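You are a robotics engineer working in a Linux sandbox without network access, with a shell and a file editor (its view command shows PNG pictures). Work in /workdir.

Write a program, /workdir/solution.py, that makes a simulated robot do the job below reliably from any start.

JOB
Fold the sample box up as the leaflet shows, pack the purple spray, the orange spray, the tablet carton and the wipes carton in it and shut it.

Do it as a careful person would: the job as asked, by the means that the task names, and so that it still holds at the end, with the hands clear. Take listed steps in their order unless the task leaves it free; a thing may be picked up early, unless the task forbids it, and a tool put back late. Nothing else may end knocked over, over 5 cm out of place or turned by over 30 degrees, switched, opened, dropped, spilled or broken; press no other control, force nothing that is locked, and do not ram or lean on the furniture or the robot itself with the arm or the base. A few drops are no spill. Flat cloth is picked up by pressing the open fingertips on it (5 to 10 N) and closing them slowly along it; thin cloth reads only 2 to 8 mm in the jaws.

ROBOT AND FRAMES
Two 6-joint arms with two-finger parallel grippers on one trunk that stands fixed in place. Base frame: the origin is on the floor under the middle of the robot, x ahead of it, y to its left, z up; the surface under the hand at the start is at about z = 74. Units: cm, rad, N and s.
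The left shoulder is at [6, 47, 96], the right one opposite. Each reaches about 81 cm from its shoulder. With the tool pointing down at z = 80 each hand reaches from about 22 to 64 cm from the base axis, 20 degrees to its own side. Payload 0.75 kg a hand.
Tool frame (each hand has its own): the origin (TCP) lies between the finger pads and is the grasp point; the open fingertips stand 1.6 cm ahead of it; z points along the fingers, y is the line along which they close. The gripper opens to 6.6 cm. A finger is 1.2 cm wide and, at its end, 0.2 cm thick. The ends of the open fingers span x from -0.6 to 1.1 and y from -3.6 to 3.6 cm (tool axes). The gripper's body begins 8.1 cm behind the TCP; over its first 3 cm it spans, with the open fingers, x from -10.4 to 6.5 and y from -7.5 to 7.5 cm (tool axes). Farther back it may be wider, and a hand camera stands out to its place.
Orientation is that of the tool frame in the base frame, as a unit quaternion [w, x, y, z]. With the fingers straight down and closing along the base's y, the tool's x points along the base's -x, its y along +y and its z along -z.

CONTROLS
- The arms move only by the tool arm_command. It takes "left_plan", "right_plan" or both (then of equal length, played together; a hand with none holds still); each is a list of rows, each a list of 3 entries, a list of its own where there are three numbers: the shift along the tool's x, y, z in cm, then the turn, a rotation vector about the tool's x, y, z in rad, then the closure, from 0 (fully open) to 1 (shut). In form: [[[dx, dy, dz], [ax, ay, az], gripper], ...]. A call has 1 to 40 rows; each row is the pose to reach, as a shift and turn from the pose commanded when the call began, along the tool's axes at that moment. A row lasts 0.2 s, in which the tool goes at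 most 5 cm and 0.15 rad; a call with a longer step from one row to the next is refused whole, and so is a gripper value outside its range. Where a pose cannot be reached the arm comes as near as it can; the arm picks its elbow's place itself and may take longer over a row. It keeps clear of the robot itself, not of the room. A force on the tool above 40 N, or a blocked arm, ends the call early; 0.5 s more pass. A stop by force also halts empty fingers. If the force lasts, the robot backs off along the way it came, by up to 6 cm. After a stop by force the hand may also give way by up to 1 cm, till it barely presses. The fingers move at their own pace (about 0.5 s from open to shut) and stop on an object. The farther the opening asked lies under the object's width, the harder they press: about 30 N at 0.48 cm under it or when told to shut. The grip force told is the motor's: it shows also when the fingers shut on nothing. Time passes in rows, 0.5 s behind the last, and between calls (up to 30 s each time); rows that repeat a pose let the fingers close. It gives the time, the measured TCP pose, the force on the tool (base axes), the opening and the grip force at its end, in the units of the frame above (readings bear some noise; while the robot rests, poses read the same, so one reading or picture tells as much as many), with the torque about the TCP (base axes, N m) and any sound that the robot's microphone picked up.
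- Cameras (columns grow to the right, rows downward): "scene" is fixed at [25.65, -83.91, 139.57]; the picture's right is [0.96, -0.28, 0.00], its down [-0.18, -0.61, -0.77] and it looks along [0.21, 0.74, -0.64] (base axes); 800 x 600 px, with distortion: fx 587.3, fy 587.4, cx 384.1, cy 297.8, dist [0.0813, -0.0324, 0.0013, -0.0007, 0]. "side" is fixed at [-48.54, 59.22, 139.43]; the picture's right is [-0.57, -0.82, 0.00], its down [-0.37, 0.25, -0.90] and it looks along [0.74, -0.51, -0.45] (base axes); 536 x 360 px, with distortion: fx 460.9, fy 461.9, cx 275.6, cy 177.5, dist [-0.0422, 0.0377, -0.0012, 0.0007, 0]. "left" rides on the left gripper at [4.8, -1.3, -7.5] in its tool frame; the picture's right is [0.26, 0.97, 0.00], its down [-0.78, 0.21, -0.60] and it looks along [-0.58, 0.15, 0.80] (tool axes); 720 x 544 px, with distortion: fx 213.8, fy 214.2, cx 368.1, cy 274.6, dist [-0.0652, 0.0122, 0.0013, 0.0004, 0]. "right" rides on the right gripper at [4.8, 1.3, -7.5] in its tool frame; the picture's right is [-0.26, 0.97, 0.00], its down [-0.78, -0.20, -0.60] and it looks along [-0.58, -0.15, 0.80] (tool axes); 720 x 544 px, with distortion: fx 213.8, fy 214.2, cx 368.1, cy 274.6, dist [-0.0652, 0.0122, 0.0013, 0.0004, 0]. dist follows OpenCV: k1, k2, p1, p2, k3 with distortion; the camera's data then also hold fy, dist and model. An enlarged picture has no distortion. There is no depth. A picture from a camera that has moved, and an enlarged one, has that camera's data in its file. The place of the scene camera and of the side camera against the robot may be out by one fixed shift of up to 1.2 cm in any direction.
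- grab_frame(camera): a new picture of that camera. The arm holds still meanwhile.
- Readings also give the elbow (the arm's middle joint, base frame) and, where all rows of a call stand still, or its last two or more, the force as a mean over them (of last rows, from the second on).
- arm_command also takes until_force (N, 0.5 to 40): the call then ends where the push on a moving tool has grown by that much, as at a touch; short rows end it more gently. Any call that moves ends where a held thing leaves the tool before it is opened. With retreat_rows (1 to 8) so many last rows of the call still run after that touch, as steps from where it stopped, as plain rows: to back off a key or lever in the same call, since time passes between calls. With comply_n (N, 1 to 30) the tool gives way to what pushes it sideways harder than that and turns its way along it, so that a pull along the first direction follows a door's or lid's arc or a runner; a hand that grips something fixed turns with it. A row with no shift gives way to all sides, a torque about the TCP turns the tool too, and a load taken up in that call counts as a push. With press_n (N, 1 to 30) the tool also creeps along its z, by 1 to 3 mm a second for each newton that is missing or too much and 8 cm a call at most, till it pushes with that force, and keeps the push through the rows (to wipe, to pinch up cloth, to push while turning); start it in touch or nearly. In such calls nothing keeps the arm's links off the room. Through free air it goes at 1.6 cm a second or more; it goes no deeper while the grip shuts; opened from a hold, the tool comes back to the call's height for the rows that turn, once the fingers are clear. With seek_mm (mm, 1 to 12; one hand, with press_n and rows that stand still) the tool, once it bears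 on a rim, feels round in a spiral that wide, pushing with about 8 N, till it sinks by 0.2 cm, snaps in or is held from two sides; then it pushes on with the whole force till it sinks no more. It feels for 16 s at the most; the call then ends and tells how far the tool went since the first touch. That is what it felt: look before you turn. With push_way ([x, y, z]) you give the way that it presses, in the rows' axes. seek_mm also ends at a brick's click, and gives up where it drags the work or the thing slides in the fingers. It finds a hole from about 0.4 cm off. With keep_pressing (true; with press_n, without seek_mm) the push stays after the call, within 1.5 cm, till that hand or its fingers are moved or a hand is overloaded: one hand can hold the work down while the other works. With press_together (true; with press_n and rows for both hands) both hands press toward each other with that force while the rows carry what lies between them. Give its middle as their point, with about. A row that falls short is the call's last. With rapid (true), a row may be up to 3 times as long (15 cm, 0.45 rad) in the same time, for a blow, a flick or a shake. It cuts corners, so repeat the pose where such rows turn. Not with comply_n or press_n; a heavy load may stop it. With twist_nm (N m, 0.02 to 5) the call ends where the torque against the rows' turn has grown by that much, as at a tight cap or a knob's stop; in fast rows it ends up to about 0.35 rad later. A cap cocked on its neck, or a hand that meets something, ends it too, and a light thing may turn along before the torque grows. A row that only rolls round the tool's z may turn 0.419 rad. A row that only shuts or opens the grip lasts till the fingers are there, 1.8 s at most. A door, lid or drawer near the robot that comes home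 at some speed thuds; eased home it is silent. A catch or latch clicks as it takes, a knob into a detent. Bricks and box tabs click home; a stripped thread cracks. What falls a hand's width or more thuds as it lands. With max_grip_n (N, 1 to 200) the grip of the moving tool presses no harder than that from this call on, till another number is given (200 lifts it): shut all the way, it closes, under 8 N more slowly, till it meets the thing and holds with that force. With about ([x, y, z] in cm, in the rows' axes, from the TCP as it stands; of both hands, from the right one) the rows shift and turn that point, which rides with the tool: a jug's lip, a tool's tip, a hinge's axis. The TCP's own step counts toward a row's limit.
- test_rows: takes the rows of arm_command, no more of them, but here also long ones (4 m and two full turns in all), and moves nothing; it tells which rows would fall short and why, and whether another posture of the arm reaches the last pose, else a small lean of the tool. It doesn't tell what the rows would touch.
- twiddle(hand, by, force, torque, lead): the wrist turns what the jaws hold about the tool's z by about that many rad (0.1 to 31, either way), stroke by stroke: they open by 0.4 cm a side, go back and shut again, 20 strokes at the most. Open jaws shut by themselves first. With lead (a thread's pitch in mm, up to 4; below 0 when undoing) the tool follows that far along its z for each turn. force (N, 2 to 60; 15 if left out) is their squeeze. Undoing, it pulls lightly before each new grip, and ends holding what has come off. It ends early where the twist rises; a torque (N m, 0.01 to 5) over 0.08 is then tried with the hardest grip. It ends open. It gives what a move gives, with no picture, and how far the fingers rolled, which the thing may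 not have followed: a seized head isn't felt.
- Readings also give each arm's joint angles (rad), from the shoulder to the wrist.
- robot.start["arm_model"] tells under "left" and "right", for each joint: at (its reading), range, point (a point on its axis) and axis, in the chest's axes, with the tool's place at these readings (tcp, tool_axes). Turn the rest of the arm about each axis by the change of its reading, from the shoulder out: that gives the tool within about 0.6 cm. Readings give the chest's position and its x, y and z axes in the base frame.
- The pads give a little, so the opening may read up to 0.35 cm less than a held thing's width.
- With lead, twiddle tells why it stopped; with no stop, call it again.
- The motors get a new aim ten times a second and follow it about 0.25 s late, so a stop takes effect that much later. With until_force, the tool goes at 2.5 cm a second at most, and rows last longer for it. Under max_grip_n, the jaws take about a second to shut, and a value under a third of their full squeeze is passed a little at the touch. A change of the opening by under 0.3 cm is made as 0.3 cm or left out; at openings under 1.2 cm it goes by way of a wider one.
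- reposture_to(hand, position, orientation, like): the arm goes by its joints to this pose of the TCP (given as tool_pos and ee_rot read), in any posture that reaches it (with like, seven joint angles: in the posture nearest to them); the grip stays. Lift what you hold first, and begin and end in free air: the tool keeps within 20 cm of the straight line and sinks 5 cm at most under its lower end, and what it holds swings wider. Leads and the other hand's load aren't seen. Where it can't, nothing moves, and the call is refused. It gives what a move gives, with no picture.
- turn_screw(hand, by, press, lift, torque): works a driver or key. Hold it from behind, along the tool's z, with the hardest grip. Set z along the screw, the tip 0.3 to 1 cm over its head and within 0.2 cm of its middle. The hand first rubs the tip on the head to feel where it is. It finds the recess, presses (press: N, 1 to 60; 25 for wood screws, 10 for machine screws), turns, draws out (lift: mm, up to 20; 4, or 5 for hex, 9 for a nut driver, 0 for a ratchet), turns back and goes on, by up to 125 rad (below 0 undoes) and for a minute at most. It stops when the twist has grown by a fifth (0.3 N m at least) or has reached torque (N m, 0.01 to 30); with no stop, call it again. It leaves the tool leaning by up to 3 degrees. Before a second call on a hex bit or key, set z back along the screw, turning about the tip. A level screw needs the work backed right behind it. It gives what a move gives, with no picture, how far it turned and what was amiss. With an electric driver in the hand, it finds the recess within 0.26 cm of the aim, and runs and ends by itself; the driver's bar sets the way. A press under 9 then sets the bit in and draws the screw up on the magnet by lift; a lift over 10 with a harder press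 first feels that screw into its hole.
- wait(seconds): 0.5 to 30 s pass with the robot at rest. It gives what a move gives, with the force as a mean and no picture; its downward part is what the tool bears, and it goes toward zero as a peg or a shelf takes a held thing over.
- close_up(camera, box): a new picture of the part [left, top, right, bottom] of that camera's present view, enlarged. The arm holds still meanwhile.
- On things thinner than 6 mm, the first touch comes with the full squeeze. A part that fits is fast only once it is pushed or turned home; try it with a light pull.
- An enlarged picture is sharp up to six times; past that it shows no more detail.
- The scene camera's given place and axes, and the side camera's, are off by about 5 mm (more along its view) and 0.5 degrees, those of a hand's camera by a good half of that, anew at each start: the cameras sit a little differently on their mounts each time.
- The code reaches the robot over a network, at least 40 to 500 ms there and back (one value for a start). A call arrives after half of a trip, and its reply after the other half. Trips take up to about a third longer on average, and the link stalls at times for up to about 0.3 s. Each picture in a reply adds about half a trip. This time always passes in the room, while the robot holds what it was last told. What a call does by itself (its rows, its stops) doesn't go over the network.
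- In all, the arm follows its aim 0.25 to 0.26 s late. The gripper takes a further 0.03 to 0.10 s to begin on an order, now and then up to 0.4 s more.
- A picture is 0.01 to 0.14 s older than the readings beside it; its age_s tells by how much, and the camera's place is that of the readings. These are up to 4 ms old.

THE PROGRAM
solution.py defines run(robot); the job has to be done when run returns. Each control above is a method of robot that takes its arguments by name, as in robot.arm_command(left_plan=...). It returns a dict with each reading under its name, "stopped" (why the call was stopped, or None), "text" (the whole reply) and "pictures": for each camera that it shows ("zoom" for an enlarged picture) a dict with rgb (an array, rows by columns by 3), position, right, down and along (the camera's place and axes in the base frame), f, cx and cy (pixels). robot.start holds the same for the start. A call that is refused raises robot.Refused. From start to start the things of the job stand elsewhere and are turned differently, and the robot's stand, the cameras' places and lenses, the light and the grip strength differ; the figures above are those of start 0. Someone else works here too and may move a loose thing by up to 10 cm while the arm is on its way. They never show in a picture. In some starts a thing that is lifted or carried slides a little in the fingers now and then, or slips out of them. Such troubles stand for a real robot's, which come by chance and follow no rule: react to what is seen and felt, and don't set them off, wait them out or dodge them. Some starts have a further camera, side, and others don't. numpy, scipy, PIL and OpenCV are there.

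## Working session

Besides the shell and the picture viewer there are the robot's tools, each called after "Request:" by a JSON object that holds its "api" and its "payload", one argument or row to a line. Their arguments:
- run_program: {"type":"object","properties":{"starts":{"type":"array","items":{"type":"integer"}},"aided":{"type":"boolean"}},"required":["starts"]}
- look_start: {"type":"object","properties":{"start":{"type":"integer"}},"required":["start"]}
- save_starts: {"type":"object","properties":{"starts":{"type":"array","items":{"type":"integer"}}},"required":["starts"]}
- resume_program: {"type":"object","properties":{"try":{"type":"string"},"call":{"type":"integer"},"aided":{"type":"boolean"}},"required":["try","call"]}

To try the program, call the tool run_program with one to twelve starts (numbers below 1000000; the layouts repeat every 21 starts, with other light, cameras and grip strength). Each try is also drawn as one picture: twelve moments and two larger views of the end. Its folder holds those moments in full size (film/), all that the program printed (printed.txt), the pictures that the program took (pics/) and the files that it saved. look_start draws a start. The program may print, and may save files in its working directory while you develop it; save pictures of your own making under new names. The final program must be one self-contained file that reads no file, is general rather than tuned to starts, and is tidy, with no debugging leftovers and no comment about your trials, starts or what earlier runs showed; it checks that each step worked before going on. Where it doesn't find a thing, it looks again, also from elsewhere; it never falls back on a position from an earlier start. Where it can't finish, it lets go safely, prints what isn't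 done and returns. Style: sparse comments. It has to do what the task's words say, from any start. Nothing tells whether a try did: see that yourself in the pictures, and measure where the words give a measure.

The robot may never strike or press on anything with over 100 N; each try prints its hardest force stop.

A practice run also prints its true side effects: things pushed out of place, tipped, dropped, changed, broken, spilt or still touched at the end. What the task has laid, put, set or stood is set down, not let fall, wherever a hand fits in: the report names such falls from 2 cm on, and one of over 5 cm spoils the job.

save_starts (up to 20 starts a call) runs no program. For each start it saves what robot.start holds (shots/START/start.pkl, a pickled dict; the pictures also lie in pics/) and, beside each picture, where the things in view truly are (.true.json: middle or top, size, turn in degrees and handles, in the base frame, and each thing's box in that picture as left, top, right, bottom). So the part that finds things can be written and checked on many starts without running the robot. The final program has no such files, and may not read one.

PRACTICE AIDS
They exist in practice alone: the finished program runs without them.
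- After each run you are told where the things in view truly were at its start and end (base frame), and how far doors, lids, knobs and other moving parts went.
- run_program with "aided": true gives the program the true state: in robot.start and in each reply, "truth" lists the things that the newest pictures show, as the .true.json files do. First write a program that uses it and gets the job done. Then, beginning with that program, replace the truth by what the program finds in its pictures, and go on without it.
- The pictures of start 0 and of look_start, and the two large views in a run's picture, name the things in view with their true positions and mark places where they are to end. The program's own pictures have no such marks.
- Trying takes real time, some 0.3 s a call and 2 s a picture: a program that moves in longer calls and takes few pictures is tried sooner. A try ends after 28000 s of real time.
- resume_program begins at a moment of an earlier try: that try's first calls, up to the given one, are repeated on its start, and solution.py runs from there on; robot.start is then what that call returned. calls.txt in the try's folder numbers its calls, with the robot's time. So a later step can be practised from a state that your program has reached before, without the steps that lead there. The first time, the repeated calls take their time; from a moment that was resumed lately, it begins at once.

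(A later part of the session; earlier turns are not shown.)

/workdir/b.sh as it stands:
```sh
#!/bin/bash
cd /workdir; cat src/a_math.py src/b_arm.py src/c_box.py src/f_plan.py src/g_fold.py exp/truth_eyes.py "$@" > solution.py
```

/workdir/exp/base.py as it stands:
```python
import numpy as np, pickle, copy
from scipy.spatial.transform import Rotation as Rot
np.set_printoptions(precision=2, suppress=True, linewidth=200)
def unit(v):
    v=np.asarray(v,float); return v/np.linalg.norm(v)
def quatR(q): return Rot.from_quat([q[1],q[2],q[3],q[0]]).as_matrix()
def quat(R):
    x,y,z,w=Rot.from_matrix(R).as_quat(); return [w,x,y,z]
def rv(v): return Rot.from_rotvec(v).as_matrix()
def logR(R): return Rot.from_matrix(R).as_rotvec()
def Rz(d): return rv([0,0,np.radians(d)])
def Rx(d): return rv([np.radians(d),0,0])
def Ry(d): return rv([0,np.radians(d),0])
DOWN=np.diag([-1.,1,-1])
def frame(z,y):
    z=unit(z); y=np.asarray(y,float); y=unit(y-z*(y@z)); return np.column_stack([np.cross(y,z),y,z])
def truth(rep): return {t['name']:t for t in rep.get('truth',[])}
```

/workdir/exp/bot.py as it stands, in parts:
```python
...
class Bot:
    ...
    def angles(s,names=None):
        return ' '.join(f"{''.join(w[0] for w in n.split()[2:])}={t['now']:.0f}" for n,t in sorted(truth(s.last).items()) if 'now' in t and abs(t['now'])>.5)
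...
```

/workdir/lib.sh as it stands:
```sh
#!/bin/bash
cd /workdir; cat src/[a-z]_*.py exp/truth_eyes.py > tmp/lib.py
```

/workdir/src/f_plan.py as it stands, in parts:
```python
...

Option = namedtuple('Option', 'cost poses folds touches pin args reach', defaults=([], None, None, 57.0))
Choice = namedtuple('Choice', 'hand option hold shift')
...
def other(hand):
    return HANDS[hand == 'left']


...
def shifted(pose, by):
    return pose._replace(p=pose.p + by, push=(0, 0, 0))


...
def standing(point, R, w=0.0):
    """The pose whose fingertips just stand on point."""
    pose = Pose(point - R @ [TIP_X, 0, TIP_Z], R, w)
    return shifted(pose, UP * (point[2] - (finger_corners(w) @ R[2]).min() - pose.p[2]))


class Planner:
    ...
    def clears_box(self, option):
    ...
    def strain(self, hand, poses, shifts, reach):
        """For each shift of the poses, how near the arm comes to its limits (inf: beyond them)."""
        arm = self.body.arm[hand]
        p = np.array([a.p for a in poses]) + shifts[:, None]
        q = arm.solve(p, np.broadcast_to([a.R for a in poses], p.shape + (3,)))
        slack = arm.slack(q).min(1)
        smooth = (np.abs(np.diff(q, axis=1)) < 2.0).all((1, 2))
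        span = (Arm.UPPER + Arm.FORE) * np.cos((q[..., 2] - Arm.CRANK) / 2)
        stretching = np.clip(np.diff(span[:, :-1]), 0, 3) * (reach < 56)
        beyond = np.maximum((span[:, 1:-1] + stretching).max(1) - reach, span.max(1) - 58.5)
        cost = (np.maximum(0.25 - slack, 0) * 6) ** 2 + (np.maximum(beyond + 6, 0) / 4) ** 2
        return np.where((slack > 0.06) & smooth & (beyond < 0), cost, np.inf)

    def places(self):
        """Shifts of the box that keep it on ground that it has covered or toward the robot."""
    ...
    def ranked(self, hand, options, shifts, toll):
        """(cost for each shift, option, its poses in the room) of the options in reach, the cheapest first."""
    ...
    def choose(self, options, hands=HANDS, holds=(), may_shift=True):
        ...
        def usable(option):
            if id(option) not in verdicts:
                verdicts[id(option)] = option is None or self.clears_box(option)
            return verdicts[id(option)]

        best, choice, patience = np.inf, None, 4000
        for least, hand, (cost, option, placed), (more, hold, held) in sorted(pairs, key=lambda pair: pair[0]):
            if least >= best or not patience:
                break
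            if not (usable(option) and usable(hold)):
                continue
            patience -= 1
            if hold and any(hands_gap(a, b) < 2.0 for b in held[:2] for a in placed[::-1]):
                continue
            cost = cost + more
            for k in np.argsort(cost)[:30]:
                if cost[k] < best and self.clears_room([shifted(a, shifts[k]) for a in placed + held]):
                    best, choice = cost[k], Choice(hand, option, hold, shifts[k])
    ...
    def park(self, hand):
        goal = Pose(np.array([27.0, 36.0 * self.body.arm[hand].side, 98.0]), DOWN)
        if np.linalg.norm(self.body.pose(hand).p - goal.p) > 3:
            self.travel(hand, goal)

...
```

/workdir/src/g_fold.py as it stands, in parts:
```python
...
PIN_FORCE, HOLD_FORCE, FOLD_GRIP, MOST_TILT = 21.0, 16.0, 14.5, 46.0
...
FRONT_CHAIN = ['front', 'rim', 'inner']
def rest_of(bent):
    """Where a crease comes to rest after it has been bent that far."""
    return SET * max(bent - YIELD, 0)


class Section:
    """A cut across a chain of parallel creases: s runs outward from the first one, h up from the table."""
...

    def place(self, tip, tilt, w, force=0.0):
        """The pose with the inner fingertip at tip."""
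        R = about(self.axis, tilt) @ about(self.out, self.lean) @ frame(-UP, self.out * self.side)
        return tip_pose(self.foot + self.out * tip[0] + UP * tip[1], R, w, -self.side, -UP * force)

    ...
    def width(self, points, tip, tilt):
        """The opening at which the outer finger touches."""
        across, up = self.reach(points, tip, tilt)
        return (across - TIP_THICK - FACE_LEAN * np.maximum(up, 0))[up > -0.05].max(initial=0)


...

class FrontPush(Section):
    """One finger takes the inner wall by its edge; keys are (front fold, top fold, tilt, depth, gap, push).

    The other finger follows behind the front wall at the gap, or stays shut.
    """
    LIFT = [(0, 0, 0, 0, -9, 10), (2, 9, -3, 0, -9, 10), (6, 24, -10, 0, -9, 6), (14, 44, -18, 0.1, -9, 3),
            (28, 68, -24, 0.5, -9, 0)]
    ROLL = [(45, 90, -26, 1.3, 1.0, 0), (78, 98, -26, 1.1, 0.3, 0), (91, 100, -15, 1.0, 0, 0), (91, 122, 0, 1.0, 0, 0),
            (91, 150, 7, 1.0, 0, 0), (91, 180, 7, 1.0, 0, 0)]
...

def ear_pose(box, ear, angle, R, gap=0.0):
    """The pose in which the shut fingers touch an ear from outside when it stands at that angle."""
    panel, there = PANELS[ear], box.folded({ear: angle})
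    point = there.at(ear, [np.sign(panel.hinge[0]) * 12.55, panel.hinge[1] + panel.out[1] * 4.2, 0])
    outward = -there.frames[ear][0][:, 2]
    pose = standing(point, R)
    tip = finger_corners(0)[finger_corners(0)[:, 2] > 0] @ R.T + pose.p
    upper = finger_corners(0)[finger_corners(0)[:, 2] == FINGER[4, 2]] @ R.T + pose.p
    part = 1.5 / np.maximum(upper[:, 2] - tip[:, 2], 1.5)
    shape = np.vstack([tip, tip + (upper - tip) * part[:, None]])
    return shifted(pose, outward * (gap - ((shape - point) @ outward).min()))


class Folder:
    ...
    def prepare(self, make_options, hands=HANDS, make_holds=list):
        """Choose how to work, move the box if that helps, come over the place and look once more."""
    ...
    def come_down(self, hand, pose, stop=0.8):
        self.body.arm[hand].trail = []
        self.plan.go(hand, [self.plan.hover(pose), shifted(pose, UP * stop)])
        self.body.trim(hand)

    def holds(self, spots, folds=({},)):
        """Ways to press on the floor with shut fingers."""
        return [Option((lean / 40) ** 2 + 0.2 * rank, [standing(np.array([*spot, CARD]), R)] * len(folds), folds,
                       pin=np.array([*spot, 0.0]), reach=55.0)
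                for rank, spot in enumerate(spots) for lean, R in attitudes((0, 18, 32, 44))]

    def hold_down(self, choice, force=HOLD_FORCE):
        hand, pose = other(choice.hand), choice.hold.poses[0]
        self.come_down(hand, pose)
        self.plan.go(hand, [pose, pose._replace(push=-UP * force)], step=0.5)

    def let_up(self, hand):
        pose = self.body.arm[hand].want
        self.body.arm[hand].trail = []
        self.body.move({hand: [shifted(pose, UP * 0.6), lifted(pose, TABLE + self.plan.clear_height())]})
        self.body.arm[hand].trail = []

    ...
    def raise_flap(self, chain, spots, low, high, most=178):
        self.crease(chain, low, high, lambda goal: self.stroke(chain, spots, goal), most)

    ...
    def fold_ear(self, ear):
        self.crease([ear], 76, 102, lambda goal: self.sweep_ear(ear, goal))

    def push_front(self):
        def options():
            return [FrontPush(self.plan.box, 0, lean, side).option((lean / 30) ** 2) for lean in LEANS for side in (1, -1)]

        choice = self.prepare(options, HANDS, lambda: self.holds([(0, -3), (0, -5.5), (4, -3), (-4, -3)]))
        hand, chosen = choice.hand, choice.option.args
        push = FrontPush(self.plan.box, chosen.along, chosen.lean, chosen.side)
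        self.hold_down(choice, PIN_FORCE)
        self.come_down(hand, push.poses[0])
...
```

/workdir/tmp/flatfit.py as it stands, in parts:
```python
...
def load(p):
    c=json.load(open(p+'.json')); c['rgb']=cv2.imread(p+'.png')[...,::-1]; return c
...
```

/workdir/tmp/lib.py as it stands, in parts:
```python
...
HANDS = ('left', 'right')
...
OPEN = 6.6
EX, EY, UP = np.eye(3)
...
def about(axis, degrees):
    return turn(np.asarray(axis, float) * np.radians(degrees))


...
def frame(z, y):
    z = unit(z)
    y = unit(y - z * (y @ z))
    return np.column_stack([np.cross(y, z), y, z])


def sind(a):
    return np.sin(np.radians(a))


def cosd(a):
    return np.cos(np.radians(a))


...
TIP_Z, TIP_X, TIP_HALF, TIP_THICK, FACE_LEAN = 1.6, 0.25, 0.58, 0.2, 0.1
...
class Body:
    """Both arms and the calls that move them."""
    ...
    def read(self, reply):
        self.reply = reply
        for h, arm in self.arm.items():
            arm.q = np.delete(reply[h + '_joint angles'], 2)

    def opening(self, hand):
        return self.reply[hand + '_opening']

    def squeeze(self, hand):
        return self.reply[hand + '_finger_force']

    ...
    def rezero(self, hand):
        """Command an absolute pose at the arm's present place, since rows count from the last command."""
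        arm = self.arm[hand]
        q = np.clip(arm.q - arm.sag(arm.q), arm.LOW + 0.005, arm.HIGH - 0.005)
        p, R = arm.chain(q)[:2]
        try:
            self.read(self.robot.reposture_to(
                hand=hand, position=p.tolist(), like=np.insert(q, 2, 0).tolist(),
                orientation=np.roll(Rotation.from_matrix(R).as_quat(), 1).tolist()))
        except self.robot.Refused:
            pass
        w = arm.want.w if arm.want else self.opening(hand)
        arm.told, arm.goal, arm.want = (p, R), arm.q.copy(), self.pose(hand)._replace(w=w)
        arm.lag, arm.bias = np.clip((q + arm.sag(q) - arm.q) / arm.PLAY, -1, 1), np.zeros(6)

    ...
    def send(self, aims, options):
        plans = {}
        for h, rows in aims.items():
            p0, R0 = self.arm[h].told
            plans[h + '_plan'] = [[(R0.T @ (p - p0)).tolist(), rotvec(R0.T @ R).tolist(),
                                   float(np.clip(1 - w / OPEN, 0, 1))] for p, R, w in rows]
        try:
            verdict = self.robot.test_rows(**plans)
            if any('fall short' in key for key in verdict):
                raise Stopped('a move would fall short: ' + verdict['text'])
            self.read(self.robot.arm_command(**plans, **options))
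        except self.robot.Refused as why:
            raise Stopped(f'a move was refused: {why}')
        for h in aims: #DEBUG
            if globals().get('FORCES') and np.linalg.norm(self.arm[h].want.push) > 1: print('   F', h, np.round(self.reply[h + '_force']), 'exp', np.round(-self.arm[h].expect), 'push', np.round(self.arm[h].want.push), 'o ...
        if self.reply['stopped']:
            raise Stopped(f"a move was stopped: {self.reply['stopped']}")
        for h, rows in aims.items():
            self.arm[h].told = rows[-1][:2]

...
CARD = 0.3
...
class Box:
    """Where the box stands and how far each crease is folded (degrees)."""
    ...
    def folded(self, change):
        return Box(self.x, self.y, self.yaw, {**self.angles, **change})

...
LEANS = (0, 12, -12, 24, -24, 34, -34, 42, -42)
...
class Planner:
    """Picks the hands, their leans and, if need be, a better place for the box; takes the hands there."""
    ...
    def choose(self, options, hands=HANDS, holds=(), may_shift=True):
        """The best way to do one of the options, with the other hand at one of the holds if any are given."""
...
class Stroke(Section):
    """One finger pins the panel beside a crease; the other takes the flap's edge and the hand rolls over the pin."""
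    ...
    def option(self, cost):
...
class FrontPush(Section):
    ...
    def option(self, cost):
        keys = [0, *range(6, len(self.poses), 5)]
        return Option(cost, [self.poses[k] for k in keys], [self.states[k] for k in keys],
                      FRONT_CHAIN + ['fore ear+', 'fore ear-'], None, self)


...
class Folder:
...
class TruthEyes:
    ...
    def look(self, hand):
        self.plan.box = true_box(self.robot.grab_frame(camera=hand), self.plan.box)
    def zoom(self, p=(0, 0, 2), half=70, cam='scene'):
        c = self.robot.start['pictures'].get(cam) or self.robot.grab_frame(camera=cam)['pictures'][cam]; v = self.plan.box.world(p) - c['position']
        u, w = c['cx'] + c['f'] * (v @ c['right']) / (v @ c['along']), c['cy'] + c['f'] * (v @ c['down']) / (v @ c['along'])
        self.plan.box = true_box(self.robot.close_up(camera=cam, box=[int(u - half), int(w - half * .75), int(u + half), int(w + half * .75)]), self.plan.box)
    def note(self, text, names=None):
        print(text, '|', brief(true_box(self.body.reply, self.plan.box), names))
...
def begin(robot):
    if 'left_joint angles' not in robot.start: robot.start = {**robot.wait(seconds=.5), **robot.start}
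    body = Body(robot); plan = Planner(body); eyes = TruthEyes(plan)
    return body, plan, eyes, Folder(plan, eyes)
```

Request:
{"api": "resume_program", "payload": {
  "try": "037_start9",
  "call": 294,
  "aided": true
}}

```text
start 9: the program ran to its end; ended at 424 s after 71 calls; force stops 0; side effects: none; picture: runs/038_start9/film.png
truly, at the start (base frame, cm): sample box middle [38.3, -8.9, 74.1], turned 176.0 degrees; purple spray middle [27.6, 26.2, 76.1], turned -92.0 degrees; sample box inside top [38.3, -9.1, 74.3], turned 176.0 degrees; orange spray middle [27.4, 19.8, 76.1], turned -92.0 degrees; tablet carton middle [50.3, 14.1, 75.1], turned 4.0 degrees; wipes carton middle [51.7, 25.2, 75.0], turned 37.0 degrees; bottle rest middle [27.4, 23.0, 74.6], turned -92.0 degrees; sample box right side middle [26.3, -8.1, 74.1], turned to 0.0 degrees (shut 90.0, open 0.0); sample box right front ear middle [27.0, 2.6, 74.1], turned to -0.0 degrees (shut 90.0, open 0.0); sample box inner wall middle [39.4, 7.0, 74.1], turned to 0.0 degrees (shut 90.0, open 0.0); sample box right back ear middle [25.6, -18.6, 74.1], turned to 0.0 degrees (shut 90.0, open 0.0); sample box front wall middle [39.0, 1.6, 74.1], turned to -0.0 degrees (shut 90.0, open 0.0); sample box wall top middle [39.2, 4.4, 74.1], turned to -0.0 degrees (shut 90.0, open 0.0); sample box back wall middle [37.6, -19.5, 74.1], turned to -0.0 degrees (shut 90.0, open 0.0); sample box left side middle [50.3, -9.7, 74.1], turned to 0.0 degrees (shut 90.0, open 0.0); sample box right lid wing middle [25.9, -29.1, 74.1], turned to 0.0 degrees (shut 90.0, open 0.0)
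truly, at the end (base frame, cm): sample box middle [37.8, -1.1, 74.2], turned -163.0 degrees; purple spray middle [26.4, 27.7, 76.1], turned -88.0 degrees; sample box inside top [37.9, -1.3, 74.3], turned -163.0 degrees; orange spray middle [26.5, 21.3, 76.1], turned -88.0 degrees; tablet carton middle [50.3, 14.1, 75.1], turned 4.0 degrees; wipes carton middle [51.7, 25.2, 75.0], turned 37.0 degrees; sample box inner wall middle [33.3, 14.2, 74.3], turned to 0.5 degrees (shut 90.0, open 0.0); sample box wall top middle [34.0, 11.6, 74.2], turned to 0.3 degrees (shut 90.0, open 0.0); sample box back wall middle [40.8, -11.3, 74.2], turned to 0.0 degrees (shut 90.0, open 0.0); sample box right side middle [28.2, -4.0, 76.5], turned to 80.4 degrees (shut 90.0, open 0.0); sample box right back ear middle [32.6, -13.0, 76.8], turned to 38.5 degrees (shut 90.0, open 0.0); sample box front wall middle [34.8, 9.0, 74.2], turned to 0.6 degrees (shut 90.0, open 0.0); sample box left side middle [47.6, 1.8, 76.5], turned to 77.3 degrees (shut 90.0, open 0.0); bottle rest middle [26.4, 24.5, 74.6], turned -88.0 degrees; sample box left back ear middle [50.9, -8.2, 76.4], turned to -6.3 degrees (shut 90.0, open 0.0); sample box right front ear middle [25.2, 6.3, 76.5], turned to 0.5 degrees (shut 90.0, open 0.0)
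truly, parts that move: sample box right side turns from 90 (shut) to 0 (open) degrees: 0 at the start, 0 to 130.5 on the way, 80.4 at the end; sample box right front ear turns from 90 (shut) to 0 (open) degrees: -0 at the start, -0.9 to 9.8 on the way, 0.5 at the end; sample box inner wall turns from 90 (shut) to 0 (open) degrees: 0 at the start, 0 to 4.5 on the way, 0.5 at the end; sample box right back ear turns from 90 (shut) to 0 (open) degrees: 0 at the start, -0.3 to 76.7 on the way, 38.5 at the end; sample box front wall turns from 90 (shut) to 0 (open) degrees: -0 at the start, -0 to 2.2 on the way, 0.6 at the end; sample box wall top turns from 90 (shut) to 0 (open) degrees: -0 at the start, -0 to 5 on the way, 0.3 at the end; sample box back wall turns from 90 (shut) to 0 (open) degrees: -0 at the start, -2.5 to -0 on the way, 0 at the end; sample box left side turns from 90 (shut) to 0 (open) degrees: 0 at the start, 0 to 117.6 on the way, 77.3 at the end
  2,4 op 0.0 N 25.5  | (37.7,-1.2,17) front=2 rim=4 inner=4
  6,12 op 0.0 N 26.1  | (37.7,-1.2,17) front=1 rim=0 inner=0
  14,22 op 0.0 N 26.0  | (37.7,-1.2,17) front=1 rim=0 inner=0
  28,34 op 0.0 N 25.7  | (37.7,-1.2,17) front=1 rim=0 inner=0
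left front | (37.7,-1.2,17) front=1 rim=0 inner=0
  2,4 op 0.0 N 25.1  | (37.8,-1.1,17) front=2 rim=5 inner=4
  6,12 op 0.0 N 25.5  | (37.8,-1.1,17) front=1 rim=0 inner=0
  14,22 op 0.0 N 25.9  | (37.8,-1.1,17) front=1 rim=0 inner=0
  28,34 op 0.0 N 26.0  | (37.8,-1.1,17) front=1 rim=0 inner=0
left front | (37.8,-1.1,17) front=1 rim=0 inner=0
```

```bash
cd /workdir
./lib.sh && cat > tmp/t1.py <<'E'
exec(open('/workdir/tmp/lib.py').read())
import pickle
class R: 
    start=pickle.load(open('/workdir/shots/9/start.pkl','rb'))
body=Body(R); plan=Planner(body); eyes=TruthEyes(plan); f=Folder(plan,eyes)
for goal in (40,55):
 for yaw in (-28,-14,0,14,28):
  plan.box=Box(37.9,-7.6,yaw).folded({'side+':68,'side-':73,'fore ear+':79,'fore ear-':76,'rear ear+':81,'rear ear-':81})
  strokes = [(rank, Stroke(plan.box, ['rim','inner'], along, lean, side, goal)) for rank, along in enumerate((0,5.3,-5.3)) for lean in LEANS for side in (1, -1)]
  ops=[s.option(0.1 * rank + (s.lean / 30) ** 2) for rank, s in strokes]
  for h in HANDS:
    try: c=plan.choose(ops,[h]); s=c.option.args; print(goal,yaw,c.hand,c.shift,s.along,s.lean,s.side,np.array(s.course[-1]))
    except Trouble as e: print(goal,yaw,h,e)
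E
python3 tmp/t1.py
```

```text
40 -28 left no hand can get there
40 -28 right no hand can get there
40 -14 left no hand can get there
40 -14 right no hand can get there
40 0 left no hand can get there
40 0 right no hand can get there
40 14 left no hand can get there
40 14 right no hand can get there
40 28 left no hand can get there
40 28 right no hand can get there
55 -28 left no hand can get there
55 -28 right no hand can get there
55 -14 left no hand can get there
55 -14 right no hand can get there
55 0 left no hand can get there
55 0 right no hand can get there
55 14 left no hand can get there
55 14 right no hand can get there
55 28 left no hand can get there
55 28 right no hand can get there
```

```bash
cd /workdir && cat >> tmp/t1.py <<'E'
plan.box=Box(37.9,-7.6,14).folded({'side+':68,'side-':73,'fore ear+':79,'fore ear-':76,'rear ear+':81,'rear ear-':81})
sh=plan.places(); print(len(sh), sh.min(0), sh.max(0))
for h in HANDS:
    r=plan.ranked(h,ops,sh,0); print(h,len(r),[(o.args.along,o.args.lean,o.args.side,round(c.min(),1),sh[c.argmin()][:2],plan.clears_box(o)) for c,o,p in r[:5]])
print(np.array(ops[0].args.course)[::3], ops[0].args.pin)
E
sed -i 's/for goal in (40,55)/for goal in (45,)/; s/for yaw in (-28,-14,0,14,28)/for yaw in (14,)/' tmp/t1.py; python3 tmp/t1.py
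```

```text
45 14 left no hand can get there
45 14 right no hand can get there
9 [-10.5  -2.    0. ] [0. 0. 0.]
left 0 []
right 0 []
[[ 0.   -2.86  6.15]
 [ 7.11  2.63  6.13]
 [14.21  8.14  6.1 ]
 [21.32 13.68  6.05]
 [28.42 19.24  5.99]
 [35.53 24.85  5.92]
 [42.63 30.51  5.83]] [-1.09  0.3 ]
```

```bash
cd /workdir && python3 - <<'E'
s=open('src/g_fold.py').read()
a=s.index("class FrontPush"); b=s.index("def ear_pose")
s=s[:a]+'''class Prise(Section):
    """The outer finger, leaning back like a ramp, slips under the front flap and lifts it."""
    TILT, DEPTH, RAMP = -40, 1.6, 54

    def __init__(self, along, lean, side):
        super().__init__(FRONT_CHAIN, along, lean, side)
        self.states = [{'front': a, 'rim': min(a / 2, 12), 'inner': min(a / 2, 12)} for a in np.linspace(7, 58, 13)]
        tips = [np.array([11.2, 0.15]), np.array([9.3, 0.15])]
        for state in self.states:
            steep = max(sum(state.values()), self.RAMP)
            tips.append(self.faces(state)[-1, 0, -1] - self.DEPTH * np.array([cosd(steep), sind(steep)]) + [0.16, -0.13])
        self.poses = [self.place(tip, self.TILT, 5.0, finger=1) for tip in tips]
        self.states = [{}, {}] + self.states

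    def option(self, cost, team):
        keys = [0, 1, 8, -1]
        return Option(cost, [self.poses[k] for k in keys], [self.states[k] for k in keys], FRONT_CHAIN, None, self, team=team)


class Roll(Section):
    """The inner finger takes the inner wall over; the outer one follows behind the front wall, at the gap."""
    # front fold, top fold, tilt, depth, gap
    KEYS = [(55, 50, -26, 1.5, -1), (84, 64, -26, 1.3, 0.3), (91, 95, -18, 1.1, 0), (91, 122, -4, 1.0, 0),
            (91, 150, 5, 1.0, 0), (91, 180, 5, 1.0, 0)]

    def __init__(self, box, along, lean, side):
        super().__init__(FRONT_CHAIN, along, lean, side)
        front, top = box.angles['front'], box.angles['rim'] + box.angles['inner']
        keys = [(front, top, -26, 1.5, -9)] + [(key[0], max(key[1], top), *key[2:]) for key in self.KEYS]
        self.poses, self.states = [], []
        for f in np.linspace(0, len(keys) - 1, 5 * len(keys) - 4):
            front, top, tilt, depth, gap = [np.interp(f, range(len(keys)), column) for column in zip(*keys)]
            state = {'front': front, 'rim': top / 2, 'inner': top / 2}
            faces, steep = self.faces(state), max(front + top, 90)
            tip = faces[-1, 0, -1] - depth * np.array([cosd(steep), sind(steep)])
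            tip += [(depth + CARD) * max(np.tan(np.radians(25 + tilt)), 0) * (steep == 90) - TIP_THICK * (steep > 180), 0]
            self.poses.append(self.place(tip, tilt, np.clip(self.width(faces, tip, tilt) + gap, 0.3, OPEN)))
            self.states.append(state)
        self.poses.insert(0, shifted(self.poses[0], self.out * 1.2))
        self.states.insert(0, self.states[0])

    def option(self, cost):
        keys = [0, *range(6, len(self.poses), 5)]
        return Option(cost, [self.poses[k] for k in keys], [self.states[k] for k in keys],
                      FRONT_CHAIN + ['fore ear+', 'fore ear-'], None, self, 55.0)


'''+s[b:]
s=s.replace('''    def place(self, tip, tilt, w, force=0.0):
        """The pose with the inner fingertip at tip."""''','''    def place(self, tip, tilt, w, force=0.0, finger=-1):
        """The pose with the inner (-1) or the outer (1) fingertip at tip."""''')
s=s.replace("R, w, -self.side, -UP * force)","R, w, finger * self.side, -UP * force)")
a=s.index("    def push_front")
s=s[:a]+'''    def wall_grips(self):
        """Ways to take a side wall between the fingers."""
        found = []
        for mark, along, lean, side in itertools.product('+-', (0, -3, 3), LEANS, (1, -1)):
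            cut = Section(['side' + mark], along, lean, side)
            R = about(cut.axis, -8) @ about(cut.out, lean) @ frame(-UP, cut.out * side)
            pose = standing(cut.foot + cut.out * 0.3 + UP * 2.0, R)._replace(w=5.0)
            found.append(Option((lean / 30) ** 2, [pose, shifted(pose, UP * 3)], [{}], cut.chain, reach=55.0, team=mark))
        return found

    def prise_front(self):
        """One hand lifts the box by a side wall, so that the other gets a finger under the front flap."""
        def options():
            return [Prise(along * sign, lean, side).option((lean / 30) ** 2 + (8 - along) / 3, mark)
                    for mark, sign in (('+', 1), ('-', -1)) for along in (8.0, 2.5) for lean in LEANS[:7] for side in (1, -1)]

        choice = self.prepare(options, HANDS, self.wall_grips)
        hand, holder, poses, go = choice.hand, other(choice.hand), choice.option.args.poses, self.plan.go
        self.come_down(hand, poses[0])
        go(hand, poses[:1])
        grip = choice.hold.poses[0]
        self.come_down(holder, grip)
        shut = grip._replace(w=0.0)
        go(holder, [grip, shut, shut, shifted(shut, UP * 2.8)], step=1.0, max_grip_n=200)
        self.eyes.note(f'  lifted {holder} {choice.hold.team} op {self.body.opening(holder)} N {self.body.squeeze(holder)}', ['side+', 'side-'])
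        self.eyes.zoom((0, 12, 1))
        go(hand, poses[1:2], step=0.7)
        go(holder, [shut, shut._replace(push=-UP * 14)], step=1.0)
        self.eyes.note('  down', FRONT_CHAIN + ['side+', 'side-'])
        go(hand, poses[2:], step=1.0)
        self.eyes.note('  up', FRONT_CHAIN + ['side+', 'side-'])
        go(hand, poses[-2:4:-1] + [shifted(poses[5], EY * 2.5)], step=1.5)
        self.let_up(hand)
        go(holder, [shut, grip, grip])
        self.let_up(holder)
        self.plan.box = self.plan.box.folded({'front': rest_of(58)})
        self.eyes.look(hand)
        self.eyes.note(f'{hand} prise', FRONT_CHAIN + ['side+', 'side-'])

    def roll_front(self):
        def options():
            return [Roll(self.plan.box, 0, lean, side).option((lean / 30) ** 2) for lean in LEANS for side in (1, -1)]

        choice = self.prepare(options, HANDS, lambda: self.holds([(0, -3), (0, -5.5), (4, -3), (-4, -3)]))
        hand, chosen = choice.hand, choice.option.args
        push = Roll(self.plan.box, chosen.along, chosen.lean, chosen.side)
        self.hold_down(choice, PIN_FORCE)
        self.come_down(hand, push.poses[0])
        for a in range(2, len(push.poses), 5):
            self.plan.go(hand, push.poses[a:a + 5], step=1.0, max_grip_n=30)
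            st = push.states[a:a + 5][-1]
            self.eyes.note(f'  {st["front"]:.0f},{st["rim"]:.0f} op {self.body.opening(hand)} N {self.body.squeeze(hand)} F {np.round(self.body.reply[hand + "_force"])} {self.body.reply.get("sound", "")}', FRONT_CHAIN + ['side+', 'side-', 'fore ear+', 'fore ear-'])
        end = push.poses[-1]
        self.plan.go(hand, [end._replace(w=0.3)] * 3)
        self.eyes.note(f'  pinch op {self.body.opening(hand)} N {self.body.squeeze(hand)} {list(self.body.reply)[-4:]}', FRONT_CHAIN)
        self.plan.go(hand, [end._replace(w=2.2)] * 2)
        self.let_up(hand)
        self.let_up(other(hand))
        self.plan.box = self.plan.box.folded(dict.fromkeys(FRONT_CHAIN, 90))
        self.eyes.look(hand)
        self.eyes.note(f'{hand} front lean {chosen.lean}', FRONT_CHAIN)
'''
open('src/g_fold.py','w').write(s)
s=open('src/f_plan.py').read()
s=s.replace("'cost poses folds touches pin args reach', defaults=([], None, None, 57.0))","'cost poses folds touches pin args reach team', defaults=([], None, None, 57.0, None))")
s=s.replace("""            if not (usable(option) and usable(hold)):""","""            if hold and hold.team != option.team or not (usable(option) and usable(hold)):""")
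s=s.replace("np.clip(np.diff(span[:, :-1]), 0, 3) * (reach < 56)","np.clip(np.diff(span[:, :-1]), 0, 2.5) * (reach < 56)")
open('src/f_plan.py','w').write(s)
E
cat > exp/m1.py <<'E'
def run(robot):
    body,plan,eyes,f=begin(robot)
    for m in '+-':
        f.raise_flap(['side' + m], (0, 3, -3, 5.5, -5.5), 76, 86, 146)
    for ear in ('fore ear+', 'fore ear-', 'rear ear+', 'rear ear-'):
        f.fold_ear(ear)
    f.prise_front()
    f.roll_front()
    eyes.zoom()
E
./b.sh exp/m1.py; time timeout 500 python3 mock.py 9 | cut -c1-150 | grep -v '^  '
```

```text
right lean 0 plan 62 0/4.441919004703449/0N 0/4.441919004703449/0N 0/4.441919004703449/0N 0/4.441919004703449/0N | (30.8,-10.9,-4) side+=29
right lean 0 plan 128 29/1.6885800625300835(1.89)/0N | (30.8,-10.9,-4) side+=70
right lean 0 plan 146 70/2.2485687726877157(2.45)/0N | (30.8,-10.9,-4) side+=81
right lean -12 plan 62 0/4.441919004703449/0N 0/4.441919004703449/0N 0/4.441919004703449/0N 0/4.441919004703449/0N | (38.3,-10.9,-4) side-=29
right lean 0 plan 128 29/1.6885800625300835(1.89)/0N | (38.3,-10.9,-4) side-=70
right lean -12 plan 146 70/2.2485687726877157(2.45)/0N | (38.3,-10.9,-4) side-=81
left ear plan 159 bent (0, 81) | (38.3,-10.9,-4) side+=81 fore ear+=89
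left ear plan 159 bent (0, 81) | (38.3,-10.9,-4) side-=81 fore ear-=89
right ear plan 159 bent (0, 81) | (38.3,-10.9,-4) side+=81 rear ear+=89
right ear plan 159 bent (0, 81) | (38.3,-10.9,-4) side-=81 rear ear-=89
left prise | (38.3,-10.9,-4) front=27 rim=0 inner=0 side+=81 side-=81
left front lean -42 | (36.8,-6.9,-4) front=90 rim=90 inner=90
mock ok 436.4000000000001 161
real	0m8.736s
user	0m8.541s
sys	0m0.143s
```

Request:
{"api": "run_program", "payload": {
  "starts": [9],
  "aided": true
}}

```text
start 9: the program ran to its end; ended at 550 s after 439 calls; force stops 1, the hardest at 40 N; side effects: sample box inner is still touched; picture: runs/039_start9/film.png
truly, at the start (base frame, cm): sample box middle [38.3, -8.9, 74.1], turned 176.0 degrees; purple spray middle [27.6, 26.2, 76.1], turned -92.0 degrees; sample box inside top [38.3, -9.1, 74.3], turned 176.0 degrees; orange spray middle [27.4, 19.8, 76.1], turned -92.0 degrees; tablet carton middle [50.3, 14.1, 75.1], turned 4.0 degrees; wipes carton middle [51.7, 25.2, 75.0], turned 37.0 degrees; bottle rest middle [27.4, 23.0, 74.6], turned -92.0 degrees; sample box right side middle [26.3, -8.1, 74.1], turned to 0.0 degrees (shut 90.0, open 0.0); sample box right front ear middle [27.0, 2.6, 74.1], turned to -0.0 degrees (shut 90.0, open 0.0); sample box inner wall middle [39.4, 7.0, 74.1], turned to 0.0 degrees (shut 90.0, open 0.0); sample box right back ear middle [25.6, -18.6, 74.1], turned to 0.0 degrees (shut 90.0, open 0.0); sample box front wall middle [39.0, 1.6, 74.1], turned to -0.0 degrees (shut 90.0, open 0.0); sample box wall top middle [39.2, 4.4, 74.1], turned to -0.0 degrees (shut 90.0, open 0.0); sample box back wall middle [37.6, -19.5, 74.1], turned to -0.0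 degrees (shut 90.0, open 0.0); sample box left side middle [50.3, -9.7, 74.1], turned to 0.0 degrees (shut 90.0, open 0.0); sample box right lid wing middle [25.9, -29.1, 74.1], turned to 0.0 degrees (shut 90.0, open 0.0)
truly, at the end (base frame, cm): sample box middle [37.4, -6.2, 74.2], turned 180.0 degrees; purple spray middle [27.6, 26.2, 76.1], turned -92.0 degrees; sample box inside top [37.4, -6.4, 74.3], turned 180.0 degrees; orange spray middle [27.4, 19.8, 76.1], turned -92.0 degrees; tablet carton middle [50.3, 14.1, 75.1], turned 4.0 degrees; wipes carton middle [51.7, 25.2, 75.0], turned 37.0 degrees; sample box inner wall middle [37.5, 1.4, 81.6], turned to 4.4 degrees (shut 90.0, open 0.0); sample box wall top middle [37.5, 2.7, 79.2], turned to 34.0 degrees (shut 90.0, open 0.0); sample box front wall middle [37.5, 2.4, 76.5], turned to 79.7 degrees (shut 90.0, open 0.0); sample box right front ear middle [29.5, 1.8, 77.5], turned to 86.3 degrees (shut 90.0, open 0.0); sample box left back ear middle [45.6, -14.3, 77.5], turned to 84.5 degrees (shut 90.0, open 0.0); sample box back wall middle [37.4, -16.8, 74.2], turned to -0.0 degrees (shut 90.0, open 0.0); sample box right back ear middle [29.2, -14.4, 77.4], turned to 81.0 degrees (shut 90.0, open 0.0); sample box left front ear middle [45.5, 1.8, 77.6], turned to 86.4 degrees (shut 90.0, open 0.0); sample box left side middle [48.1, -6.3, 76.3], turned to 65.3 degrees (shut 90.0, open 0.0); sample box right side middle [26.8, -6.2, 76.4], turned to 65.6 degrees (shut 90.0, open 0.0)
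truly, parts that move: sample box right side turns from 90 (shut) to 0 (open) degrees: 0 at the start, 0 to 142 on the way, 65.6 at the end; sample box right front ear turns from 90 (shut) to 0 (open) degrees: -0 at the start, -11.3 to 149 on the way, 86.3 at the end; sample box inner wall turns from 90 (shut) to 0 (open) degrees: 0 at the start, 0 to 14 on the way, 4.4 at the end; sample box right back ear turns from 90 (shut) to 0 (open) degrees: 0 at the start, -11.5 to 157.2 on the way, 81 at the end; sample box front wall turns from 90 (shut) to 0 (open) degrees: -0 at the start, -0 to 104.3 on the way, 79.7 at the end; sample box wall top turns from 90 (shut) to 0 (open) degrees: -0 at the start, -0.1 to 57 on the way, 34 at the end; sample box back wall turns from 90 (shut) to 0 (open) degrees: -0 at the start, -0.5 to 0.1 on the way, -0 at the end; sample box left side turns from 90 (shut) to 0 (open) degrees: 0 at the start, 0 to 144.5 on the way, 65.3 at the end
right lean 0 plan 62 5/6.07/8N 24/5.92/11N 38/5.74/8N 59/5.25/5N | (31.7,-10.7,0) side+=26
right lean 0 plan 128 116/1.48(1.79)/0N | (30.0,-10.6,0) side+=62
right lean 0 plan 146 130/2.07(2.45)/0N | (28.1,-11.0,2) side+=70
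right lean 0 plan 150 144/2.07(2.19)/8N | (27.7,-11.1,2) side+=80
right lean -12 plan 62 4/5.99/9N 22/5.62/10N 35/5.4/7N 56/5.07/5N | (39.0,-9.9,-2) side-=24
a move was stopped: stopped in row 39 (right hand): the force on the tool passed its limit at 40 N (the readings are from after the stop); the commanded pose is now the measured one
a move was stopped: stopped in row 40 (right hand): the held thing left the tool; the commanded pose is now the measured one
right lean -12 plan 146 128/1.89(2.29)/0N | (39.6,-11.3,-3) side-=69
right lean -12 plan 150 142/2.07(2.19)/7N | (40.6,-10.8,-4) side-=78
left ear plan 159 bent (148, 73) | (31.0,-8.8,3) side+=73 fore ear+=76
left ear plan 159 bent (148, 68) | (34.9,-6.7,1) side-=68 fore ear-=76
right ear plan 159 bent (164, 83) | (34.9,-6.6,1) side+=75 rear ear+=85
right ear plan 159 bent (157, 67) | (34.9,-6.6,1) side-=67 rear ear-=81
  lifted right + op 0.18 N 33.1 | (34.8,-6.6,1) side+=75 side-=67
  down | (34.7,-6.6,1) front=4 rim=2 inner=1 side+=82 side-=67
  up | (34.7,-6.6,1) front=59 rim=8 inner=6 side+=82 side-=67
left prise | (34.9,-6.5,1) front=26 rim=1 inner=1 side+=80 side-=67
  55,25 op 0.22 N 0.0 F [-6. 14.  8.]  | (37.4,-5.8,0) front=49 rim=36 inner=14 side+=78 side-=67 fore ear+=77 fore ear-=76
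  84,32 op 0.41 N 0.1 F [-5. 16.  8.]  | (37.4,-5.8,0) front=93 rim=27 inner=9 side+=75 side-=68 fore ear+=100 fore ear-=102
  91,48 op 4.33 N 0.1 F [-5. 15.  9.]  | (37.4,-5.8,0) front=101 rim=48 inner=13 side+=70 side-=70 fore ear+=135 fore ear-=135
  91,61 op 3.92 N 0.1 F [-10.  20.  19.]  | (37.4,-5.8,0) front=104 rim=52 inner=13 side+=70 side-=71 fore ear+=146 fore ear-=145
  91,75 op 2.66 N 0.0 F [-5. 16. 21.]  | (37.4,-5.8,0) front=104 rim=54 inner=12 side+=71 side-=70 fore ear+=148 fore ear-=148
  91,90 op 1.0 N 0.2 F [  7. -14.  12.]  | (37.4,-5.8,0) front=104 rim=57 inner=5 side+=70 side-=70 fore ear+=147 fore ear-=147
  pinch op 0.41 N 0.1 ['chest axes', 'stops so far', 'truth', 'pictures'] | (37.4,-5.8,0) front=101 rim=51 inner=5
left front lean -42 | (37.4,-6.1,0) front=80 rim=34 inner=4
```

```bash
cd /workdir && ls runs/039_start9/film runs/039_start9/pics | tail -32 | tr '\n' ' '; cut -d' ' -f1,2,4 runs/039_start9/calls.txt | grep -v test_rows | tail -48 | sed 's/arm_command/A/;s/reposture_to/R/;s/grab_frame/G/' | tr '\n' ';'
```

```text
299_left.json 299_left.png 315_left.json 315_left.png 331_right.json 331_right.png 347_right.json 347_right.png 359_right.json 359_right.png 375_right.json 375_right.png 388_left.json 388_left.png 397_zoom.json 397_zoom.png 413_left.json 413_left.png 420_right.json 420_right.png 427_right.json 427_right.png 431_right.json 431_right.png 439_right.json 439_right.png 451_left.json 451_left.png 479_left.json 479_left.png 480_zoom.json 480_zoom.png 359 463.9 close_up;361 465.4 A;363 467.3 A;365 471.4 A;367 474.3 A;369 475.9 A;371 478.4 A;373 480.1 A;374 480.2 G;375 481.7 R;377 484.4 A;378 485.2 R;380 489.8 A;381 489.9 G;383 491.6 A;385 493.3 A;387 495.2 A;388 495.3 G;389 496.9 R;391 500.6 A;392 500.7 G;394 502.4 A;396 504.2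 A;398 506.2 A;399 506.2 G;400 507.6 R;402 511.7 A;403 512.6 R;405 519.8 A;407 522.0 A;408 522.8 R;410 523.9 A;411 524.0 G;413 525.8 A;415 527.9 A;417 529.4 A;419 532.3 A;421 534.5 A;423 536.4 A;425 538.1 A;427 539.8 A;429 541.5 A;431 543.0 A;433 545.4 A;435 547.1 A;437 549.6 A;438 549.7 G;439 549.9 close_up;
```

View /workdir/runs/039_start9/pics/480_zoom.png

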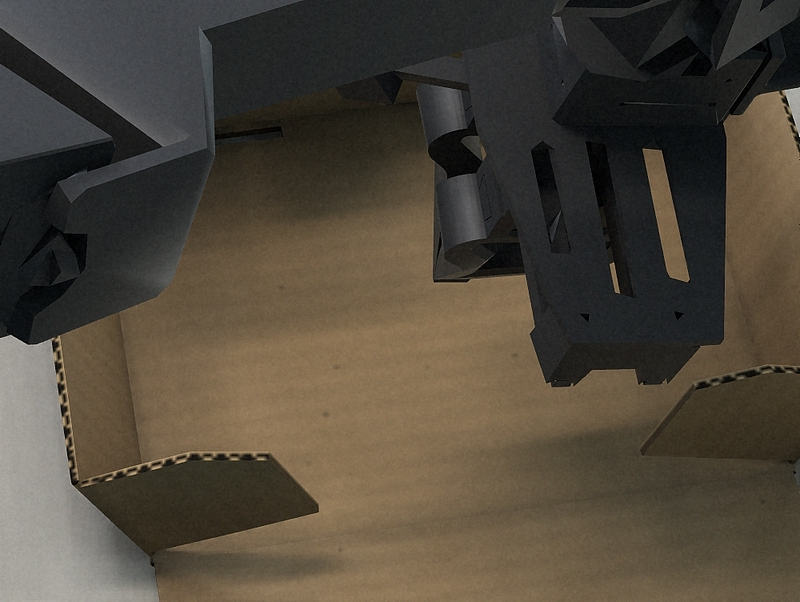

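```bash
cd /workdir
python3 - <<'E'
s=open('src/g_fold.py').read()
a=s.index("class Roll"); b=s.index("    def option(self, cost):\n        keys = [0, *range")
s=s[:a]+'''class Roll(Section):
    """The inner finger takes the inner wall over; the outer one follows behind the front wall, at the gap."""
    # front fold, top fold, tilt, depth, gap, push
    KEYS = [(42, 45, -15, 1.5, -9, 9), (48, 75, 0, 1.4, -5, 10), (50, 98, 6, 1.3, -3, 10), (68, 92, 0, 1.2, 0, 10),
            (84, 92, -8, 1.2, 0.6, 10), (87, 122, -4, 1.1, 0.2, 10), (90, 150, 5, 1.0, 0, 5), (91, 180, 5, 1.0, 0, 0)]

    def __init__(self, box, along, lean, side):
        super().__init__(FRONT_CHAIN, along, lean, side)
        front, top = box.angles['front'], box.angles['rim'] + box.angles['inner']
        keys = [(front, top, -26, 1.5, -9, 0)] + [key for key in self.KEYS if key[0] + key[1] > front + top + 15]
        self.poses, self.states = [], []
        for f in np.linspace(0, len(keys) - 1, 5 * len(keys) - 4):
            front, top, tilt, depth, gap, push = [np.interp(f, range(len(keys)), column) for column in zip(*keys)]
            state = {'front': front, 'rim': top / 2, 'inner': top / 2}
            faces, steep = self.faces(state), max(front + top, 112 + tilt)
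            tip = faces[-1, 0, -1] - depth * np.array([cosd(steep), sind(steep)]) - [TIP_THICK * (steep > 180), 0]
            pose = self.place(tip, tilt, np.clip(self.width(faces, tip, tilt) + gap, 0.3, OPEN))
            self.poses.append(pose._replace(push=-push * (self.out * cosd(front + 5) + UP * sind(front + 5))))
            self.states.append(state)
        self.poses.insert(0, shifted(self.poses[0], self.out * 1.2))
        self.states.insert(0, self.states[0])

'''+s[b:]
s=s.replace("    def wall_grips(self):","    def wall_grips(self, marks='+-', tilt=-8):")
s=s.replace("itertools.product('+-', (0, -3, 3), LEANS, (1, -1))","itertools.product(marks, (0, -3, 3), LEANS, (1, -1))")
s=s.replace("about(cut.axis, -8)","about(cut.axis, tilt)")
s=s.replace("cut.foot + cut.out * 0.3 + UP * 2.0","cut.foot - cut.out * 2 * sind(tilt) + UP * 2.0")
s=s.replace("    def prise_front(self):",'''    def straighten(self, mark):
        """Pinch a side wall upright."""
        hand, option, *_ = self.prepare(lambda: self.wall_grips(mark, 3))
        grip = option.poses[0]
        self.come_down(hand, grip)
        self.plan.go(hand, [grip, grip._replace(w=0.0), grip._replace(w=0.0), grip], max_grip_n=200)
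        self.let_up(hand)
        self.eyes.look(hand)
        self.eyes.note(f'{hand} straighten', ['side+', 'side-'])

    def prise_front(self):''')
open('src/g_fold.py','w').write(s)
E
cat > exp/m7.py <<'E'
BOX=(34.9,-6.5,1); ANGLES={'side+':80,'side-':67,'fore ear+':76,'fore ear-':76,'rear ear+':85,'rear ear-':81,'front':26}
def run(robot):
    body,plan,eyes,f=begin(robot)
    eyes.note('start')
    f.straighten('-')
    f.roll_front()
    plan.park('right')
    eyes.zoom()
E
./b.sh exp/m7.py; time timeout 500 python3 mock.py 9 | cut -c1-150
```

```text
start | (38.3,-8.9,-4) fore ear+=76 rear ear+=85
right straighten | (34.9,-6.5,1) side+=80 side-=67
  42,22 op 0.2999999999999997 N 0 F [0 0 0]  | (36.4,-6.5,1) front=26 rim=0 inner=0 side+=80 side-=67 fore ear+=76 fore ear-=76
  48,38 op 0.2999999999999997 N 0 F [0 0 0]  | (36.4,-6.5,1) front=26 rim=0 inner=0 side+=80 side-=67 fore ear+=76 fore ear-=76
  50,49 op 0.2999999999999997 N 0 F [0 0 0]  | (36.4,-6.5,1) front=26 rim=0 inner=0 side+=80 side-=67 fore ear+=76 fore ear-=76
  68,46 op 0.2999999999999997 N 0 F [0 0 0]  | (36.4,-6.5,1) front=26 rim=0 inner=0 side+=80 side-=67 fore ear+=76 fore ear-=76
  84,46 op 4.129715942544395 N 0 F [0 0 0]  | (36.4,-6.5,1) front=26 rim=0 inner=0 side+=80 side-=67 fore ear+=76 fore ear-=76
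  87,61 op 3.968398433397429 N 0 F [0 0 0]  | (36.4,-6.5,1) front=26 rim=0 inner=0 side+=80 side-=67 fore ear+=76 fore ear-=76
  90,75 op 2.736655650045277 N 0 F [0 0 0]  | (36.4,-6.5,1) front=26 rim=0 inner=0 side+=80 side-=67 fore ear+=76 fore ear-=76
  91,90 op 0.9910127378002255 N 0 F [0 0 0]  | (36.4,-6.5,1) front=26 rim=0 inner=0 side+=80 side-=67 fore ear+=76 fore ear-=76
  pinch op 0.2999999999999997 N 0 ['right_force', 'right_ft_torque', 'right_opening', 'right_finger_force'] | (36.4,-6.5,1) front=26 rim=0 inner=0
left front lean -42 | (36.4,-6.5,1) front=90 rim=90 inner=90
mock ok 83.39999999999998 36
real	0m1.891s
user	0m1.914s
sys	0m0.068s
```

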